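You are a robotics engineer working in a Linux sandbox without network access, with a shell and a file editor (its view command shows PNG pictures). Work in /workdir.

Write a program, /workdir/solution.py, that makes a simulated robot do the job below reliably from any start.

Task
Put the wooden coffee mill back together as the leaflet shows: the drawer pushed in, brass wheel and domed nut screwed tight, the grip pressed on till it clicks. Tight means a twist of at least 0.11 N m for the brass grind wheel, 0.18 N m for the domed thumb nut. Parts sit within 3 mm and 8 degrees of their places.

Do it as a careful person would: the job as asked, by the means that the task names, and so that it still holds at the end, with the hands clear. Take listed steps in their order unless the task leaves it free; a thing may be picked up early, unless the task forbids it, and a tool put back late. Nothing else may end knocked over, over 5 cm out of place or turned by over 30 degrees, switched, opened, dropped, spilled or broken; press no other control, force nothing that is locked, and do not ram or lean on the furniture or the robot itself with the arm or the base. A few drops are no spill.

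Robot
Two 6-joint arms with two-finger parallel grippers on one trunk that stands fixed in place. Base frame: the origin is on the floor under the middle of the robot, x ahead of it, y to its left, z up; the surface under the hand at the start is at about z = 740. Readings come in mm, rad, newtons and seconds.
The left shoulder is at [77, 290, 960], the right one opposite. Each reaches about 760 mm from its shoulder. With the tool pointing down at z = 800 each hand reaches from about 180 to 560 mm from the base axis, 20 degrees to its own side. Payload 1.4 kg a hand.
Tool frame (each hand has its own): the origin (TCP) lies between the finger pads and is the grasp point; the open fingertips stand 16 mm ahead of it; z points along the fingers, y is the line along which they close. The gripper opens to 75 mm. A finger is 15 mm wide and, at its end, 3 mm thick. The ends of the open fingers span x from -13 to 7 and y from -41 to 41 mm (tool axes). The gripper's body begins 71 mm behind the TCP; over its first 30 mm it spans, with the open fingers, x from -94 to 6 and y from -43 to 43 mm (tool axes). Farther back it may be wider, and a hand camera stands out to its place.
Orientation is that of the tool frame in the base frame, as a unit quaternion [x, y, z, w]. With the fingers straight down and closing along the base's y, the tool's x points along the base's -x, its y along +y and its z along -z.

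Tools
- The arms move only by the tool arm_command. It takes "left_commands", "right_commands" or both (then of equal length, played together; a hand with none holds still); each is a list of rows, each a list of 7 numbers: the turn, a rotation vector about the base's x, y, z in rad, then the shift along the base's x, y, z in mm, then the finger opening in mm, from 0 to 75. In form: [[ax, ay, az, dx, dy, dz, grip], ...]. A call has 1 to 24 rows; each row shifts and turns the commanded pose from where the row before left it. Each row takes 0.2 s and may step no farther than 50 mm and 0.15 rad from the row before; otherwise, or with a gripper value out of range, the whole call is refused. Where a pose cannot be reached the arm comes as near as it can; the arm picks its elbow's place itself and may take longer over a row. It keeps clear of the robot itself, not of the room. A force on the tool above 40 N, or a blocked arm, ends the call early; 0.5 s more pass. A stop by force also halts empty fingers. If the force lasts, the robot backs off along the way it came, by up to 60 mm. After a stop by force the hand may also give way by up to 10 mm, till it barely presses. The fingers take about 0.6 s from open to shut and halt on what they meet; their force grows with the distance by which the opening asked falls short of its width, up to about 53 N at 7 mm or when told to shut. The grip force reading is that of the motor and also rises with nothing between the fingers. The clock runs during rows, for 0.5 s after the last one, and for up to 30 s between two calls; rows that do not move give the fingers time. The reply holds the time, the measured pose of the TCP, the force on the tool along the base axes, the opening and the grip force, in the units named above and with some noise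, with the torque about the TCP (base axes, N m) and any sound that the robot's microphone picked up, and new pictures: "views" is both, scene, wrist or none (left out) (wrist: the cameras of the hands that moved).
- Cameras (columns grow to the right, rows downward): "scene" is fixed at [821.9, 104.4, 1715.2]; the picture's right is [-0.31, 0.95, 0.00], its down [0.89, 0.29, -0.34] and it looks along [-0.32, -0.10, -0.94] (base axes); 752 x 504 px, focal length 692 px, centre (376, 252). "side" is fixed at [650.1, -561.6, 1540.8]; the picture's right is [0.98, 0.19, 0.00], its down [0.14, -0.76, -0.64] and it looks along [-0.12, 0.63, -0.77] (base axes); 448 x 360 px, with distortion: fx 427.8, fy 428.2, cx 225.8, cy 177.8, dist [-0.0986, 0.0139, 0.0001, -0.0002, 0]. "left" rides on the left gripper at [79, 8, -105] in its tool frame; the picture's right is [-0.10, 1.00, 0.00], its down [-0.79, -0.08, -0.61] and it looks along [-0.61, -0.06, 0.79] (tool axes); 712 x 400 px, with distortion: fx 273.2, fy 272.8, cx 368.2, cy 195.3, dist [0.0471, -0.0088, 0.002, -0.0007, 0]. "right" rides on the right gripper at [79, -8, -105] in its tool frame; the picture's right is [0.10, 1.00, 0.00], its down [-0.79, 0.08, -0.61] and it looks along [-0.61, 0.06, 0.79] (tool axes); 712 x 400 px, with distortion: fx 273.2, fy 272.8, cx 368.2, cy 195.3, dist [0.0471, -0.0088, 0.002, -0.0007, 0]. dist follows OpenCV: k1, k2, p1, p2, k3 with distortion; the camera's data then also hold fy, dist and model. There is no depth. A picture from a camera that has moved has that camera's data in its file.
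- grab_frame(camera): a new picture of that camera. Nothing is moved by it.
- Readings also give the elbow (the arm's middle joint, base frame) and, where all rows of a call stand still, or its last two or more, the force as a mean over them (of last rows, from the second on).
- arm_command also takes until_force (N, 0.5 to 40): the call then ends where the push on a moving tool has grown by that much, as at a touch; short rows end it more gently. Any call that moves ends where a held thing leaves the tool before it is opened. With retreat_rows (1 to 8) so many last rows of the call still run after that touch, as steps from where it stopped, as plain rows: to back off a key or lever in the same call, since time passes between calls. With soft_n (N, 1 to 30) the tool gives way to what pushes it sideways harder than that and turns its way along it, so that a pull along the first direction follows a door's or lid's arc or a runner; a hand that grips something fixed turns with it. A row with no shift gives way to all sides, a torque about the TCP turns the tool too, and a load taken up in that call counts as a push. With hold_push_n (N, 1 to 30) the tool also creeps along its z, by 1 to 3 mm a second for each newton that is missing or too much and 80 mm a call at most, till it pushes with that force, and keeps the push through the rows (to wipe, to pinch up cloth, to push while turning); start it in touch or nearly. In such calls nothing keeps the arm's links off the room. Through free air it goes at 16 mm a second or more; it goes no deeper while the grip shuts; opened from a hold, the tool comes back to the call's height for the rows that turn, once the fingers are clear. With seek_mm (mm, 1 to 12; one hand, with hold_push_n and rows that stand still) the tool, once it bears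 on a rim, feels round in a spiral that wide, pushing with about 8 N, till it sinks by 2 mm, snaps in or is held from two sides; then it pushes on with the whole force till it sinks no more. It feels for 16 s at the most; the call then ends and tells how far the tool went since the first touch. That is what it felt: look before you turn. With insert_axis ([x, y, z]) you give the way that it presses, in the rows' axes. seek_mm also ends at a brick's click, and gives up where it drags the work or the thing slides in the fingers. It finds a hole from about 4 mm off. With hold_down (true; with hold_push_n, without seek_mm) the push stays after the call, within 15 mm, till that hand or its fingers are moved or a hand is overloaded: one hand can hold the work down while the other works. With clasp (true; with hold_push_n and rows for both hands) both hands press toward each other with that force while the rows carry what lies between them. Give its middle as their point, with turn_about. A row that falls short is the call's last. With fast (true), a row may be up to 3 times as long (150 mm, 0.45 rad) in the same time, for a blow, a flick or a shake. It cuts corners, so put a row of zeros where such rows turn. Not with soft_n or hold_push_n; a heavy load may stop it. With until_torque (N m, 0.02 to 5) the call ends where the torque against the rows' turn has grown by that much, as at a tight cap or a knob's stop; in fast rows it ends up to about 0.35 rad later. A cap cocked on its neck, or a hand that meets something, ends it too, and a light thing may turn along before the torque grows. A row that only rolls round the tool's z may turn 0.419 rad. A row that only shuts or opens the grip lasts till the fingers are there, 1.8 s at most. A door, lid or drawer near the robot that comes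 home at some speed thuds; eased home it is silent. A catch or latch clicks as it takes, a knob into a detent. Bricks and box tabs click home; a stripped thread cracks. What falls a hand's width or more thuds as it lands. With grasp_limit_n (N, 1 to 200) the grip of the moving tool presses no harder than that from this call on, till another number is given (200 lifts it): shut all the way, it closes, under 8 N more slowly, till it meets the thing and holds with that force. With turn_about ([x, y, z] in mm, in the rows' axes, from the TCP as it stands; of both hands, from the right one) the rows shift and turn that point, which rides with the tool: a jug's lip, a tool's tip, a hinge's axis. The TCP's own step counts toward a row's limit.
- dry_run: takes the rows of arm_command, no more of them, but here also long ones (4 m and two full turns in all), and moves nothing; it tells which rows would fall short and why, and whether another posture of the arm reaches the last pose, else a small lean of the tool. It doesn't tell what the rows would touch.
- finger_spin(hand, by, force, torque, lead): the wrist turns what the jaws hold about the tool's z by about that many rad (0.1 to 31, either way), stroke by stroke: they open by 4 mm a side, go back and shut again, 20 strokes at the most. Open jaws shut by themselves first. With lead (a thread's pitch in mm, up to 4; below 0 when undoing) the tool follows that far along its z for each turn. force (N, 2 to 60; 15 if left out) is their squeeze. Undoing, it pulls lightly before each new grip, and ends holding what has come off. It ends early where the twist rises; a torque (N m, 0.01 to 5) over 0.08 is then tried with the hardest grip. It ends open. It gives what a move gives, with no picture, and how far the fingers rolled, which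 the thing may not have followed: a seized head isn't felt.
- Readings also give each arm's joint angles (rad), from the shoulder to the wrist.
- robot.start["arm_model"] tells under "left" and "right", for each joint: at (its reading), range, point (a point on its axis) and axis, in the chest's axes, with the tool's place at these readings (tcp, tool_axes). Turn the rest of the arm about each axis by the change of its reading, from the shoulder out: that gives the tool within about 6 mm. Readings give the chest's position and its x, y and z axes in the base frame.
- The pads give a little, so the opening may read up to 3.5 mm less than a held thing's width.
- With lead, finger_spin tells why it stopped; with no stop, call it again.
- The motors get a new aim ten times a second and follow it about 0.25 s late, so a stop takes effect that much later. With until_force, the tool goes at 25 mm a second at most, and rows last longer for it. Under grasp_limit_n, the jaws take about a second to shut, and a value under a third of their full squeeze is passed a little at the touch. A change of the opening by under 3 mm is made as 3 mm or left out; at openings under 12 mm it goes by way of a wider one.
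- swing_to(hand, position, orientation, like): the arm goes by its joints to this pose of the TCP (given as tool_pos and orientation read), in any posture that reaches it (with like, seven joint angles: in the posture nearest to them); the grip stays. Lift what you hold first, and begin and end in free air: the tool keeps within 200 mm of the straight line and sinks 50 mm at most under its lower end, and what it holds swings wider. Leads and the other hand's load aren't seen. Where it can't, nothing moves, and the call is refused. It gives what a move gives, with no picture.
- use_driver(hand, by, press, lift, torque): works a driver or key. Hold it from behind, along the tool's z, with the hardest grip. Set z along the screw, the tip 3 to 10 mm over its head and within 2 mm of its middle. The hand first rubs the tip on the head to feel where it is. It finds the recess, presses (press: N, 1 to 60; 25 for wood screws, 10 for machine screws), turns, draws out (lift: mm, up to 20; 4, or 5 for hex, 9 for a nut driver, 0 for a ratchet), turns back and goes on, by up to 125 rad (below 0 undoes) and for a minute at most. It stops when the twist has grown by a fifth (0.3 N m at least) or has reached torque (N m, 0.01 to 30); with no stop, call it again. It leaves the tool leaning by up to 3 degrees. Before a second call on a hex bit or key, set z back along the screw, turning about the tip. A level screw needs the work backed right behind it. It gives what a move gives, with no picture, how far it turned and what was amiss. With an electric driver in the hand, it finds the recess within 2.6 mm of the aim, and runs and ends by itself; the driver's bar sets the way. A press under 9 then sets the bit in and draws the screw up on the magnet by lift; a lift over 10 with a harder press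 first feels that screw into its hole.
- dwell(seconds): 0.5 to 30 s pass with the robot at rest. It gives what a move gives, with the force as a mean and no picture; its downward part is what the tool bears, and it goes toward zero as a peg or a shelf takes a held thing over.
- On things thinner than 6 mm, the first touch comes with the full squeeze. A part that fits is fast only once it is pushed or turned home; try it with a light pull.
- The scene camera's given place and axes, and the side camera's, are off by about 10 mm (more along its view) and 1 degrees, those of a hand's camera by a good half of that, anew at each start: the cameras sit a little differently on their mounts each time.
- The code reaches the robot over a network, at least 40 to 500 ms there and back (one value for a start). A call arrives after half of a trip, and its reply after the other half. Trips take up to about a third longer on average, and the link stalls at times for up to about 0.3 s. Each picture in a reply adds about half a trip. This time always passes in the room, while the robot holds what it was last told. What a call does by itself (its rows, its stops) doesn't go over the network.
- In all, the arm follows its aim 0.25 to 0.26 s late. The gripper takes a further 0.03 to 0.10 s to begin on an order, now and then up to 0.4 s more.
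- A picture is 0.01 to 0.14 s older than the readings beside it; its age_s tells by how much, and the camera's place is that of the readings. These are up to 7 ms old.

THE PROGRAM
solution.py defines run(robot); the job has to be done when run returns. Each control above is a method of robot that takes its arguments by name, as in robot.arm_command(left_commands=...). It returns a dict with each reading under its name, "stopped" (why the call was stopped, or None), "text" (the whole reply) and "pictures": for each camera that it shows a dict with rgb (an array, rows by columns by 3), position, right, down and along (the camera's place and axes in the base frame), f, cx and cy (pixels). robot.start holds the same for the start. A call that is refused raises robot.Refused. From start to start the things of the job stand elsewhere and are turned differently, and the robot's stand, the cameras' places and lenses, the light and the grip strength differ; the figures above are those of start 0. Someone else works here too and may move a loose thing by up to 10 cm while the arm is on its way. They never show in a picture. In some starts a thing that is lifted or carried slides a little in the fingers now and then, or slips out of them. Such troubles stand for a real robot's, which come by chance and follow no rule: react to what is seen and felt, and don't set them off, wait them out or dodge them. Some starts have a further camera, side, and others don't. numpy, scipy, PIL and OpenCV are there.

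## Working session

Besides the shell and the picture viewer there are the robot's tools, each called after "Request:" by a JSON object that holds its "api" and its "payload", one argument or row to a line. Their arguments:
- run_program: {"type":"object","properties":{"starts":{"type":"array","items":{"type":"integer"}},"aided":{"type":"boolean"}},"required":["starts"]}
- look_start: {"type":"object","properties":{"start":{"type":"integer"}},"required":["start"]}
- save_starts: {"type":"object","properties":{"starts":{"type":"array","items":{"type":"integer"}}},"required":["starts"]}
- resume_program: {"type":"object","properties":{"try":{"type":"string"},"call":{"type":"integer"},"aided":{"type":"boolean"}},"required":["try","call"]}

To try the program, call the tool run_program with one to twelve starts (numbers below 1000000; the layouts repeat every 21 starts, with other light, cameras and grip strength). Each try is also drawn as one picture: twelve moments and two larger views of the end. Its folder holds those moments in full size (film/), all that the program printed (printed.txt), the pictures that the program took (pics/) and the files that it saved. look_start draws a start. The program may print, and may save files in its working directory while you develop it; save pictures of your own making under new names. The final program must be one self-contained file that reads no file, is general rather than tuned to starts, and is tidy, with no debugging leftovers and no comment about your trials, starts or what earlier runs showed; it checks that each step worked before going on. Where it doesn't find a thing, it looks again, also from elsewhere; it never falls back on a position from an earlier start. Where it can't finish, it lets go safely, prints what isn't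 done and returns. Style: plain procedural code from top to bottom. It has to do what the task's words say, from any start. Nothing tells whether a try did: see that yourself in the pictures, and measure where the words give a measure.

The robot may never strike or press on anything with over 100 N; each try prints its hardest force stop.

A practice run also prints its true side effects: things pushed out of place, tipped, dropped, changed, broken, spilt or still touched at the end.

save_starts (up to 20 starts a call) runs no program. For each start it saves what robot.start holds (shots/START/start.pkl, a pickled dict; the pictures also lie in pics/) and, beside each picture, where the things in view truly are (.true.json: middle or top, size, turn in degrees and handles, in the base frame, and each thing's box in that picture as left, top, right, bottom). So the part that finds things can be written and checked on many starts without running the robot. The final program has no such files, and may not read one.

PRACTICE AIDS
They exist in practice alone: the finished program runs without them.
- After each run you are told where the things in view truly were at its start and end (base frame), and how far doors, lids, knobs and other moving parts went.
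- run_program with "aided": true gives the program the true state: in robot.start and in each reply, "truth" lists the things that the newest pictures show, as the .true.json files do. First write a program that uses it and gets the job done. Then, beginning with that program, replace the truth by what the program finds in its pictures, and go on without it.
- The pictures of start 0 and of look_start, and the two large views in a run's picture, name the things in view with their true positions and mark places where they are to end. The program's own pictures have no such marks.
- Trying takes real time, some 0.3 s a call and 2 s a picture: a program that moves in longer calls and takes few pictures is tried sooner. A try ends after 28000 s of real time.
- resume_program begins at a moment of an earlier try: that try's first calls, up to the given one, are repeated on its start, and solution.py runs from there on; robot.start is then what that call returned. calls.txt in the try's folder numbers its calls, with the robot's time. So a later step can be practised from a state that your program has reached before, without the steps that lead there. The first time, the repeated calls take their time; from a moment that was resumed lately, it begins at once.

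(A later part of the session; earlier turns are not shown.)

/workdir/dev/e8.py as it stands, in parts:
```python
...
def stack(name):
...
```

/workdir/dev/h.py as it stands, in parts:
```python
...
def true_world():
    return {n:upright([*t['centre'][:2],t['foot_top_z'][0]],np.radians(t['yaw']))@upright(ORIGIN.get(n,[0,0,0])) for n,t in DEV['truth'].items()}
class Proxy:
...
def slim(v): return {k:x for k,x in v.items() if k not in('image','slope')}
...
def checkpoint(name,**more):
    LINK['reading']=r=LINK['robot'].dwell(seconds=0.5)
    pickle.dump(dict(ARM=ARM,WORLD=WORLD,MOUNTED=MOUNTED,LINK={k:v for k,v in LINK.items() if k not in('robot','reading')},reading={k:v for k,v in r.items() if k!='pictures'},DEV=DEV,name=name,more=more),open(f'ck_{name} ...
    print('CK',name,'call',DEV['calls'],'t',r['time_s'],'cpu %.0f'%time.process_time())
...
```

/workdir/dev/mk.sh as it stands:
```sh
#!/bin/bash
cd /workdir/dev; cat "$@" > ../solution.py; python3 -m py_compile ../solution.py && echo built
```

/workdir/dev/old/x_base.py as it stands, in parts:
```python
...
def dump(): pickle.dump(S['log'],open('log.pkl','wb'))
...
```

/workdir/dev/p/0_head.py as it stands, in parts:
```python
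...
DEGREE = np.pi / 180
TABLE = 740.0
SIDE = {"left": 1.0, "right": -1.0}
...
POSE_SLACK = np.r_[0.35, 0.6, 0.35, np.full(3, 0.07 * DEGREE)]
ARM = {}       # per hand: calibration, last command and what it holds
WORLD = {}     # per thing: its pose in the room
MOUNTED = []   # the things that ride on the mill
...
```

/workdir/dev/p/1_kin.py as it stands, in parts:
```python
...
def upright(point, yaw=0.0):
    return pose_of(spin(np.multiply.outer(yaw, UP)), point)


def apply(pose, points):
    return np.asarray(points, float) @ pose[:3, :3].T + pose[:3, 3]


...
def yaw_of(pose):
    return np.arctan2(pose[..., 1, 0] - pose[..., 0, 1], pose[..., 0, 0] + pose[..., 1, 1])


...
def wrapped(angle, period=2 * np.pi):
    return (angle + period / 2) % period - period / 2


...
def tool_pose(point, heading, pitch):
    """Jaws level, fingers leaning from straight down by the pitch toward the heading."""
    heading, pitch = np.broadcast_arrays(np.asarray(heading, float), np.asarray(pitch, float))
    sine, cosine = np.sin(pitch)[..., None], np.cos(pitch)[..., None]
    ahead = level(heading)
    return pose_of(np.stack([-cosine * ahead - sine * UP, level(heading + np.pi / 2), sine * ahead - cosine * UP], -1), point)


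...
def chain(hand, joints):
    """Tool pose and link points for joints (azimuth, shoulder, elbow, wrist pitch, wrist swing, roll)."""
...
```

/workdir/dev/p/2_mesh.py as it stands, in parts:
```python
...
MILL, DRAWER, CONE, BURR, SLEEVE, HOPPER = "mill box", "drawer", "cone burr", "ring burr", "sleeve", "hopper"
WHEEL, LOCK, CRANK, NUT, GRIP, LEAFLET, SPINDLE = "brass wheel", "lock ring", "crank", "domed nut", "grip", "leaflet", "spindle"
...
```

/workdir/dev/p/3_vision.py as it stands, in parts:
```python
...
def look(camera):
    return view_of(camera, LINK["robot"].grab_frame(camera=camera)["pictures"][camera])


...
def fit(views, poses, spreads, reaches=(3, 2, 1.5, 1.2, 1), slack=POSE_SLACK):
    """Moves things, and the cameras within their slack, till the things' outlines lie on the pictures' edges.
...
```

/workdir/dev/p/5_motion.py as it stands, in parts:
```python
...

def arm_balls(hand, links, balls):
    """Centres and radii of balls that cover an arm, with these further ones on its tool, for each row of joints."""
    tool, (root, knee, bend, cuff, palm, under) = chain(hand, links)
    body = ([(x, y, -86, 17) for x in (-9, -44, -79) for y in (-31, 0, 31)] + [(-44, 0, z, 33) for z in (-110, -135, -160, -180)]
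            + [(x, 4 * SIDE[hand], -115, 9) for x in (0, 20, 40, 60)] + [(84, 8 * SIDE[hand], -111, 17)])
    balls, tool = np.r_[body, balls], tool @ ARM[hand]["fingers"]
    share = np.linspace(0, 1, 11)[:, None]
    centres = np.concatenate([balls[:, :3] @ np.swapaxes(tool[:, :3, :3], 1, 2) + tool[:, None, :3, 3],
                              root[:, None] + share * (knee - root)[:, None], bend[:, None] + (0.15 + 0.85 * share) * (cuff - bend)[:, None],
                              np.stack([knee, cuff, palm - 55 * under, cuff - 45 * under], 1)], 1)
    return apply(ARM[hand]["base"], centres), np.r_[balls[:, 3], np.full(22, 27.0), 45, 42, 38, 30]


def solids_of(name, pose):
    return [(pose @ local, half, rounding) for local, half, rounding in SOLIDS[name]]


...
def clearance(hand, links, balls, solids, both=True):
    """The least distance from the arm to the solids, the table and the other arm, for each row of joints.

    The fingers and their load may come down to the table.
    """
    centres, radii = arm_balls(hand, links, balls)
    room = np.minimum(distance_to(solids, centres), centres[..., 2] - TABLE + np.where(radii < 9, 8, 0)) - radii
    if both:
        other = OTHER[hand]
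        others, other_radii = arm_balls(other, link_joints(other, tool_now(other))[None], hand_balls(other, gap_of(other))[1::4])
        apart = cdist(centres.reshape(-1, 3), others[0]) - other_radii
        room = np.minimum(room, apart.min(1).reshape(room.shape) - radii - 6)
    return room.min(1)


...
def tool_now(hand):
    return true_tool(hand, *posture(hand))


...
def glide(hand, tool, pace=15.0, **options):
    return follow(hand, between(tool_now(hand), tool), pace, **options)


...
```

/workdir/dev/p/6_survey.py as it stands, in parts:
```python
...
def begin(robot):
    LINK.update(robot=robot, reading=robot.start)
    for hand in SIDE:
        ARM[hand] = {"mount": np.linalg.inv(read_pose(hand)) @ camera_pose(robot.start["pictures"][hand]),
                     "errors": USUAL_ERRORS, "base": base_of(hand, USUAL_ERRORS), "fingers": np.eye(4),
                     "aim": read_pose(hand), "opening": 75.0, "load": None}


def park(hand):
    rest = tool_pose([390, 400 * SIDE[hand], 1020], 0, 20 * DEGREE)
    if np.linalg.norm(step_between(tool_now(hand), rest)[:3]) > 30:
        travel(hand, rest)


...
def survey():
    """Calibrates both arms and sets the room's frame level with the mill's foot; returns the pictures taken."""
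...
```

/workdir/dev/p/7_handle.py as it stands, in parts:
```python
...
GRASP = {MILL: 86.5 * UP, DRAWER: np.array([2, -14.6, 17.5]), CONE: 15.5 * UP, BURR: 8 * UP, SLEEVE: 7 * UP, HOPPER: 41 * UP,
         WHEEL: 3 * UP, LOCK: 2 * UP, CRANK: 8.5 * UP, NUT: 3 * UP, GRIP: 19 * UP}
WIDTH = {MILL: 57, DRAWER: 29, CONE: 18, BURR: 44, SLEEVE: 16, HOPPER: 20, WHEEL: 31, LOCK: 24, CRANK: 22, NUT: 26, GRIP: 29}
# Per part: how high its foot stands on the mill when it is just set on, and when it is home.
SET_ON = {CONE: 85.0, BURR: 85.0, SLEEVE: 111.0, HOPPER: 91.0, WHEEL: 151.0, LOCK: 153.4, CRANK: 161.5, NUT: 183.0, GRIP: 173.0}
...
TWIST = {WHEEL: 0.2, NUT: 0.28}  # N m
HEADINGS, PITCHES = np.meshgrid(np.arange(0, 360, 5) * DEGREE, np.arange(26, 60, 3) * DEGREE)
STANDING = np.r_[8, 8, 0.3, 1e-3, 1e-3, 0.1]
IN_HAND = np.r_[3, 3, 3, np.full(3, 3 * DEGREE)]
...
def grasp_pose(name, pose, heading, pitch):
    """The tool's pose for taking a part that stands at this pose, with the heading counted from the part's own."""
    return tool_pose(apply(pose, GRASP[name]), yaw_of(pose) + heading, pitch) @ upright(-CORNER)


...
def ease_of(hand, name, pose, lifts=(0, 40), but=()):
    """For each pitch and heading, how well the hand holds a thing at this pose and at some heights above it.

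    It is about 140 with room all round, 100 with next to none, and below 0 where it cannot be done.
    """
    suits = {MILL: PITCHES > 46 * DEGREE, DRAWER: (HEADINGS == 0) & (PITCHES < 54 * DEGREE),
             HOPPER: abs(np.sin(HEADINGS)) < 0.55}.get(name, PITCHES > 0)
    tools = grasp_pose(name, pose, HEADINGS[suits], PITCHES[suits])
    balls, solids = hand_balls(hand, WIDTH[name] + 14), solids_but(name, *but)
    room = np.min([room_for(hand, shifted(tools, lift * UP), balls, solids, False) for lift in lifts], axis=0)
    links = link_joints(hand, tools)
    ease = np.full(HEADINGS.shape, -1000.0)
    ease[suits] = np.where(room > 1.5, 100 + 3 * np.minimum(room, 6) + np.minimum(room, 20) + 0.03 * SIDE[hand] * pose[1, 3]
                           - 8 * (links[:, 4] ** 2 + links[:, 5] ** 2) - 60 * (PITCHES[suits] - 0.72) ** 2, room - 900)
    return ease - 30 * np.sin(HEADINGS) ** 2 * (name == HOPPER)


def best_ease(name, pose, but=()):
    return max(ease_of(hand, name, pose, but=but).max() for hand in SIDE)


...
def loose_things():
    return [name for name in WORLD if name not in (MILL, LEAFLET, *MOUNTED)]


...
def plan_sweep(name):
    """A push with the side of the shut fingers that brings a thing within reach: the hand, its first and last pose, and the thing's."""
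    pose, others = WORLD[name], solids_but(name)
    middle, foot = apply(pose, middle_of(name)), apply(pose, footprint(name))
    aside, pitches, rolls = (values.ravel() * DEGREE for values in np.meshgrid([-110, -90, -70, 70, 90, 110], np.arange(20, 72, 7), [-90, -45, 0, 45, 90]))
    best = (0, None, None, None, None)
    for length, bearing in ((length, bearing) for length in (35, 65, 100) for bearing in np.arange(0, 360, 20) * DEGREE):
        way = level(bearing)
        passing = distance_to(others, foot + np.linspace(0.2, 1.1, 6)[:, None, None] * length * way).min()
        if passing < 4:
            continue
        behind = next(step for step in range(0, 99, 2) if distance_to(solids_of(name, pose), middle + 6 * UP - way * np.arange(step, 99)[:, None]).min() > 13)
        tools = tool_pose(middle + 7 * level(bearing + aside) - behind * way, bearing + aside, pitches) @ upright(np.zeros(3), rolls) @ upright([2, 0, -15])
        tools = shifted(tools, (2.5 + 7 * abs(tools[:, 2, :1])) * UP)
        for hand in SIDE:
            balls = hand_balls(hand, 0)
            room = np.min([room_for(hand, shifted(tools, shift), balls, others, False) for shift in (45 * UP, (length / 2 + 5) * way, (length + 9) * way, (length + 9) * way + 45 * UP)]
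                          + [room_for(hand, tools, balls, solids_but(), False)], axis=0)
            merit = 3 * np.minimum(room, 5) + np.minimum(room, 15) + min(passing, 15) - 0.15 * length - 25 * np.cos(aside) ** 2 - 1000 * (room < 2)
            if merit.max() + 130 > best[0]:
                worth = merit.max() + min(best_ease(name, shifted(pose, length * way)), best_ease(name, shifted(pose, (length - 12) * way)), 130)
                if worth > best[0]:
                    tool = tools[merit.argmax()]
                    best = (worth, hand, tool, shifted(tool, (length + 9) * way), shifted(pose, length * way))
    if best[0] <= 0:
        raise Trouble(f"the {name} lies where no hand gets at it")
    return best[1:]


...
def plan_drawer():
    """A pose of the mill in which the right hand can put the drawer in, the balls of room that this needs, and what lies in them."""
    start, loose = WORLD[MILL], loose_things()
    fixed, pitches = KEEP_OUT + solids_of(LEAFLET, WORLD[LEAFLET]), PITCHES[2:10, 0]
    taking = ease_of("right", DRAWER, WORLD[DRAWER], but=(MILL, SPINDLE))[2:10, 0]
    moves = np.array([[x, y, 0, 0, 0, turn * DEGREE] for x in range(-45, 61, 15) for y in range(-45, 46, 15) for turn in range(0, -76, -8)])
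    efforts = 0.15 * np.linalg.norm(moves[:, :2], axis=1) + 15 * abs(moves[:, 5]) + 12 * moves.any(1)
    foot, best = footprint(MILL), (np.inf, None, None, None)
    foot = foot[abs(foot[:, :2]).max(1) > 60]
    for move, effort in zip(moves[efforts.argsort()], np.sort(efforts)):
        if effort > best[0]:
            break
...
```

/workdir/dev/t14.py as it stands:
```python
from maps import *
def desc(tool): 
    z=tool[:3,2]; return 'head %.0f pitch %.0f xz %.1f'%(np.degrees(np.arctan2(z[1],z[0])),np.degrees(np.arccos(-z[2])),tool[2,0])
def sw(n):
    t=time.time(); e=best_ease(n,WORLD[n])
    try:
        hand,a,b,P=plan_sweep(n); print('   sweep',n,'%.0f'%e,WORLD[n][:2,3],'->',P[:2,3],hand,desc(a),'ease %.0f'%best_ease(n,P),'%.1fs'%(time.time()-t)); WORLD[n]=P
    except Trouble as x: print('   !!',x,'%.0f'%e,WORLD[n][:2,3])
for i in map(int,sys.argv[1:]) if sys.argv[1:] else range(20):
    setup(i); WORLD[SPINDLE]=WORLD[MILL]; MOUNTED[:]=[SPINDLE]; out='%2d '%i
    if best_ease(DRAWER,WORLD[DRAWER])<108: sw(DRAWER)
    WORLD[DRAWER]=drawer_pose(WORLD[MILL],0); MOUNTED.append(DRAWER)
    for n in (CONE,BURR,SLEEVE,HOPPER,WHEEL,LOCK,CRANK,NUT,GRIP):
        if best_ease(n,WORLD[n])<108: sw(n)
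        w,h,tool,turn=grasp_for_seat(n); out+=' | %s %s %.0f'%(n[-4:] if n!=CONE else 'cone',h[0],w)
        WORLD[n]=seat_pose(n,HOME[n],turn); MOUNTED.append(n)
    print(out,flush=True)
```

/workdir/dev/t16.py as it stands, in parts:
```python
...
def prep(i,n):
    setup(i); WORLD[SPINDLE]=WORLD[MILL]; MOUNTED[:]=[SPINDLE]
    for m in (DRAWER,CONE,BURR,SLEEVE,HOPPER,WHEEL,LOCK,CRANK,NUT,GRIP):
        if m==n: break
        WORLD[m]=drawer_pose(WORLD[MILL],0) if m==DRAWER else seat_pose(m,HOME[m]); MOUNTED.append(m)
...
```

View /workdir/v/a.png

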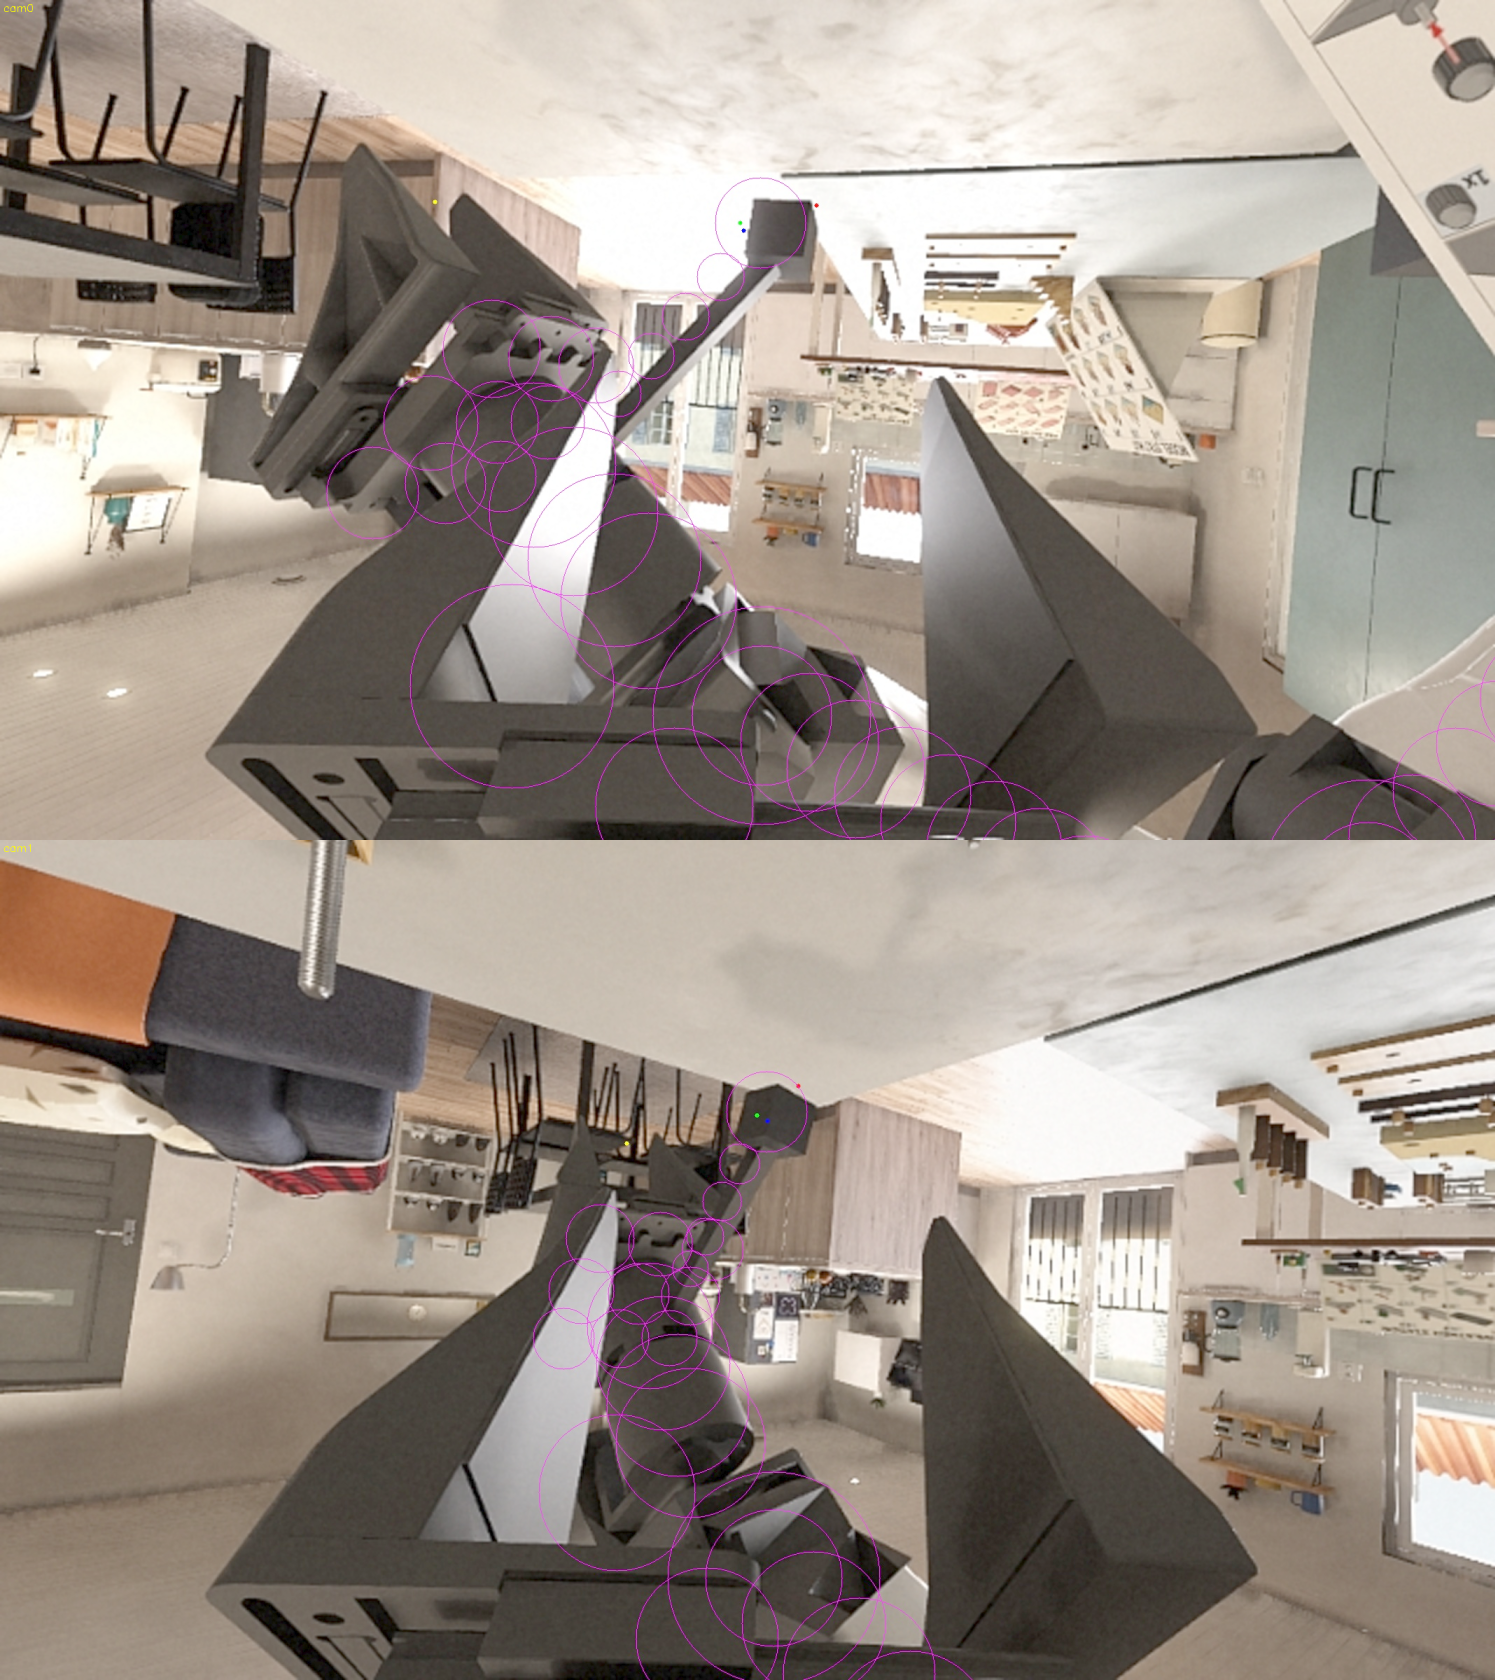

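```bash
cd /workdir/dev; python3 - <<'E'
s=open('p/5_motion.py').read()
a=s.index('def arm_balls'); b=s.index('def solids_of')
s=s[:a]+'''def arm_balls(hand, links, balls):
    """Centres and radii of these balls on the tool, and of further ones that cover the arm, for each row of joints."""
    tool, (root, knee, bend, cuff, palm, under) = chain(hand, links)
    body = [(x, y, -86, 17) for x in (-9, -44, -79) for y in (-31, 0, 31)] + [(-44, 0, z, 33) for z in (-110, -135, -160, -180)]
    camera = ([(x, 6 * SIDE[hand], -124, 9) for x in (0, 20, 40, 60)] + [(83, 8 * SIDE[hand], -123, 14)]
              + [(x, y + 8 * SIDE[hand], z, 2) for x, z in ((99.5, -123), (87.5, -108)) for y in (-9, 9)])
    balls, tool = np.r_[balls, body, camera], tool @ ARM[hand]["fingers"]
    upper, fore = np.linspace(0.35, 1, 13)[:, None], np.linspace(0.15, 1, 11)[:, None]
    centres = np.concatenate([balls[:, :3] @ np.swapaxes(tool[:, :3, :3], 1, 2) + tool[:, None, :3, 3],
                              root[:, None] + upper * (knee - root)[:, None], bend[:, None] + fore * (cuff - bend)[:, None],
                              np.stack([(5 * root + knee) / 6, knee, cuff, palm - 55 * under, cuff - 45 * under], 1)], 1)
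    return apply(ARM[hand]["base"], centres), np.r_[balls[:, 3], np.full(13, 30.5), np.full(11, 29), 40, 45, 42, 38, 30]


'''+s[b:]
s=s.replace("np.where(radii < 9, 8, 0))","8 * (np.arange(len(radii)) < len(balls)))")
open('p/5_motion.py','w').write(s)
s=open('p/7_handle.py').read()
s=s.replace("np.arange(26, 60, 3) * DEGREE)\nSTANDING","np.arange(25, 62, 3) * DEGREE)\nSTANDING")
s=s.replace('''    return tool_pose(apply(pose, GRASP[name]), yaw_of''','''    point = np.where(np.expand_dims(pitch, -1) > STEEPEST, RIM, GRASP[name]) if name == DRAWER else GRASP[name]
    return tool_pose(apply(pose, point), yaw_of''')
s=s.replace("# Per part: how high","RIM, STEEPEST = np.array([-13, -3.65, 28]), 56 * DEGREE  # fingers that lean farther take the drawer by the rim of its front\n# Per part: how high")
s=s.replace("DRAWER: (HEADINGS == 0) & (PITCHES < 54 * DEGREE),\n             HOPPER","DRAWER: HEADINGS == 0, HOPPER")
s=s.replace("np.meshgrid([-110, -90, -70, 70, 90, 110], np.arange(20, 72, 7), [-90, -45, 0, 45, 90]))","np.meshgrid([-100, -90, -80, 80, 90, 100], np.arange(30, 72, 5), np.arange(-105, 106, 15)))")
s=s.replace("[2:10, 0]","[2:11, 0]")
open('p/7_handle.py','w').write(s)
E
sed -i 's/head %.0f pitch/hd %.0f p/' t14.py; python3 t14.py 0 2 3 9 11 13 14 15 18
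```

```text
   !! the domed nut lies where no hand gets at it -906 [619.  -1.]
 0  | cone r 130 | burr r 114 | eeve r 129 | pper l 120 | heel l 123 | ring l 110 | rank l 128 |  nut r -735 | grip l 141
   sweep domed nut 103 [661. -20.] -> [634.2   2.5] right hd 50 p 55 xz 0.2 ease 123 14.7s
 2  | cone r 130 | burr r 113 | eeve r 129 | pper r 120 | heel l 127 | ring l 117 | rank l 129 |  nut l 122 | grip l 141
   sweep drawer -900 [ 746.3 -102.4] -> [ 773.1 -124.9] right hd 60 p 65 xz -0.5 ease 121 4.7s
 3  | cone r 122 | burr r 114 | eeve r 128 | pper r 121 | heel l 126 | ring l 117 | rank l 129 |  nut l 125 | grip l 140
   !! the cone burr lies where no hand gets at it 104 [612. -36.]
 9  | cone l 107 | burr r 112 | eeve r 129 | pper r 123 | heel l 127 | ring l 117 | rank l 128 |  nut l 124 | grip l 140
11  | cone r 131 | burr r 112 | eeve r 128 | pper r 120 | heel l 127 | ring l 117 | rank l 129 |  nut l 116 | grip l 139
   sweep domed nut 102 [633.  20.] -> [600.1   8. ] left hd -60 p 60 xz -0.2 ease 125 17.0s
13  | cone r 130 | burr r 113 | eeve r 128 | pper r 123 | heel l 126 | ring l 118 | rank l 130 |  nut r 124 | grip l 122
14  | cone r 120 | burr r 114 | eeve r 129 | pper r 124 | heel l 127 | ring l 118 | rank l 129 |  nut l 115 | grip l 133
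15  | cone r 130 | burr r 114 | eeve r 129 | pper l 121 | heel l 127 | ring l 118 | rank l 128 |  nut l 123 | grip l 141
   !! the domed nut lies where no hand gets at it -906 [705.   9.]
18  | cone r 129 | burr r 114 | eeve r 128 | pper r 123 | heel l 127 | ring l 118 | rank l 130 |  nut r -735 | grip l 139
```

```bash
cd /workdir/dev; cat > t17.py <<'E'
from t16 import *
for i,name in ((2,NUT),(18,NUT),(0,NUT),(3,DRAWER),(13,NUT),(9,CONE)):
    prep(i,name); print(i,name,WORLD[name][:2,3],WORLD[MILL][:2,3],WORLD[LEAFLET][:2,3],np.degrees(yaw_of(WORLD[LEAFLET])))
    loose=loose_things(); mill=[MILL]+MOUNTED
    for tag,but in (('all',()),('noloose',loose),('nomill',mill),('noleaf',[LEAFLET]),('onlyleaf',loose+mill)):
        out='   %-9s'%tag
        for h in SIDE:
            e=ease_of(h,name,WORLD[name],but=but); k=np.unravel_index(e.argmax(),e.shape); out+=' %s %.1f hd %.0f p %.0f'%(h[0],e[k],np.degrees(wrapped(HEADINGS[k]+yaw_of(WORLD[name]))),np.degrees(PITCHES[k]))
        print(out)
prep(18,NUT); del WORLD[GRIP]
ys=np.arange(-60,81,10); print('    ',ys)
for x in range(730,570,-10): print(x,np.array([(lambda e: e if e>0 else max(e+900,-99))(best_ease(NUT,upright([x,y,TABLE],0))) for y in ys]).astype(int))
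E
python3 t17.py
```

```text
2 domed nut [661. -20.] [452.  -7.] [261. -10.] 89.99999999999999
   all       l 103.0 hd -61 p 55 r -900.5 hd 64 p 55
   noloose   l 103.0 hd -61 p 55 r -900.5 hd 64 p 55
   nomill    l 103.0 hd -61 p 55 r -900.5 hd 64 p 55
   noleaf    l 126.4 hd -31 p 49 r 128.7 hd 24 p 43
   onlyleaf  l 103.0 hd -61 p 55 r -900.5 hd 64 p 55
18 domed nut [705.   9.] [455.   8.] [272.  15.] 89.99999999999999
   all       l -915.3 hd -48 p 61 r -906.0 hd 37 p 58
   noloose   l -915.3 hd -48 p 61 r -906.0 hd 37 p 58
   nomill    l -915.3 hd -48 p 61 r -906.0 hd 37 p 58
   noleaf    l 107.8 hd -23 p 55 r -906.0 hd 22 p 58
   onlyleaf  l -915.3 hd -48 p 61 r -906.0 hd 37 p 58
0 domed nut [619.  -1.] [503. -16.] [271.  70.] 78.0
   all       l -906.0 hd -61 p 58 r -906.0 hd 74 p 58
   noloose   l -906.0 hd -61 p 58 r -906.0 hd 74 p 58
   nomill    l 127.0 hd -26 p 49 r 128.2 hd 29 p 40
   noleaf    l 116.5 hd -76 p 49 r -906.0 hd 74 p 58
   onlyleaf  l 127.0 hd -26 p 49 r 128.2 hd 29 p 40
3 drawer [ 746.3 -102.4] [500. -14.] [272.  -7.] 89.99999999999999
   all       l -1000.0 hd 8 p 25 r -899.6 hd 8 p 61
   noloose   l -1000.0 hd 8 p 25 r -899.6 hd 8 p 61
   nomill    l -1000.0 hd 8 p 25 r -899.6 hd 8 p 61
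   noleaf    l -1000.0 hd 8 p 25 r 134.7 hd 8 p 58
   onlyleaf  l -1000.0 hd 8 p 25 r -899.6 hd 8 p 61
13 domed nut [633.  20.] [451.   3.] [272.  10.] 89.99999999999999
   all       l -900.0 hd -42 p 55 r 102.0 hd 63 p 55
   noloose   l -900.0 hd -42 p 55 r 102.0 hd 63 p 55
   nomill    l -899.7 hd -32 p 55 r 102.0 hd 63 p 55
   noleaf    l 128.8 hd -27 p 40 r 127.3 hd 38 p 43
   onlyleaf  l -899.7 hd -32 p 55 r 102.0 hd 63 p 55
9 cone burr [612. -36.] [483. -19.] [278. -25.] 86.0
   all       l 104.4 hd -83 p 58 r -899.1 hd 62 p 52
   noloose   l 104.4 hd -83 p 58 r 101.1 hd 67 p 58
   nomill    l 128.7 hd -33 p 55 r 126.8 hd 27 p 52
   noleaf    l 109.8 hd -48 p 40 r 132.5 hd 32 p 31
   onlyleaf  l 128.7 hd -33 p 55 r 126.8 hd 27 p 52
     [-60 -50 -40 -30 -20 -10   0  10  20  30  40  50  60  70  80]
730 [109  -6  -6 -14 -14 -99 -99 -99 -23 -16 -14 -11  -7  -6  -5]
720 [125 109 108  -6  -6  -6 -14 -14 -16 -14 -11  -7  -6  -3   0]
710 [127 127 124 108 107  -5  -6  -8 -14 -11  -8  -6  -3   0 107]
700 [128 128 126 125 111 106  -2  -6  -6  -9  -6  -4  -1 105 108]
690 [129 128 127 125 123 109 106   0  -6  -6  -5  -2   0 106 115]
680 [129 129 127 126 125 121 106 105  -1  -6  -4   0 103 106 119]
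670 [129 129 128 127 125 123 119 105   1  -2  -2   0 104 111 120]
660 [129 129 128 127 126 124 120 110 104   0  -1  97 105 115 121]
650 [129 129 128 127 126 124 122 117 104   1   0 100 109 118 125]
640 [129 129 128 128 126 125 122 119 106 102   1 108 119 125 128]
630 [129 129 129 128 127 126 124 120 112 105 113 123 126 128 129]
620 [129 129 129 129 128 127 125 123 116 112 123 126 128 129 130]
610 [129 129 129 129 128 127 126 125 122 119 124 126 128 130 130]
600 [129 129 129 129 128 127 126 124 122 119 122 125 128 129 130]
590 [129 128 128 127 126 124 123 122 119 119 122 125 127 128 130]
580 [128 127 124 123 122 121 120 118 115 117 121 124 126 128 130]
```

```bash
cd /workdir/dev; cat > e20.py <<'E'
def run(robot):
    robot=Proxy(robot); begin(robot)
    for h in SIDE: glide(h,tool_pose(tool_now(h)[:3,3]+[30,0,35],0,20*DEGREE),25)
    for h in SIDE: park(h)
    scene=look('scene'); extra=[look('side')] if 'side' in robot.start['pictures'] else []
    early=[look(h) for h in SIDE]
    WORLD.update(true_world()); had=LEAFLET in WORLD; WORLD.setdefault(LEAFLET,upright([272,0,TABLE],np.pi/2))
    WORLD[SPINDLE]=WORLD[MILL]; MOUNTED.append(SPINDLE)
    views=survey(); WORLD[SPINDLE]=WORLD[MILL]
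    late=look('scene'); T=true_world(); WORLD.update({n:T[n] for n in T if n!=MILL})
    pickle.dump(dict(views=[slim(v) for v in views],scene=slim(scene),late=slim(late),extra=[slim(v) for v in extra],early=[slim(v) for v in early],truth=T,ARM=ARM,mill=WORLD[MILL]),open('views.pkl','wb'))
    poses,q,_=fit(views,{n:WORLD[n] for n in WORLD if n!=SPINDLE},{n:STANDING for n in WORLD},(8,6,4,3,2,1.5,1.2),POSE_SLACK/4); WORLD.update(poses); WORLD[SPINDLE]=WORLD[MILL]
    print('leaf',had,WORLD[LEAFLET][:3,3],'%.0f'%np.degrees(yaw_of(WORLD[LEAFLET])),'err %.1f'%max(np.linalg.norm((WORLD[n]-T[n])[:2,3]) for n in T),'q %.2f'%min(v[0] for v in q.values()))
    checkpoint('cal')
E
./mk.sh p/*.py h.py e20.py
```

```text
built
```

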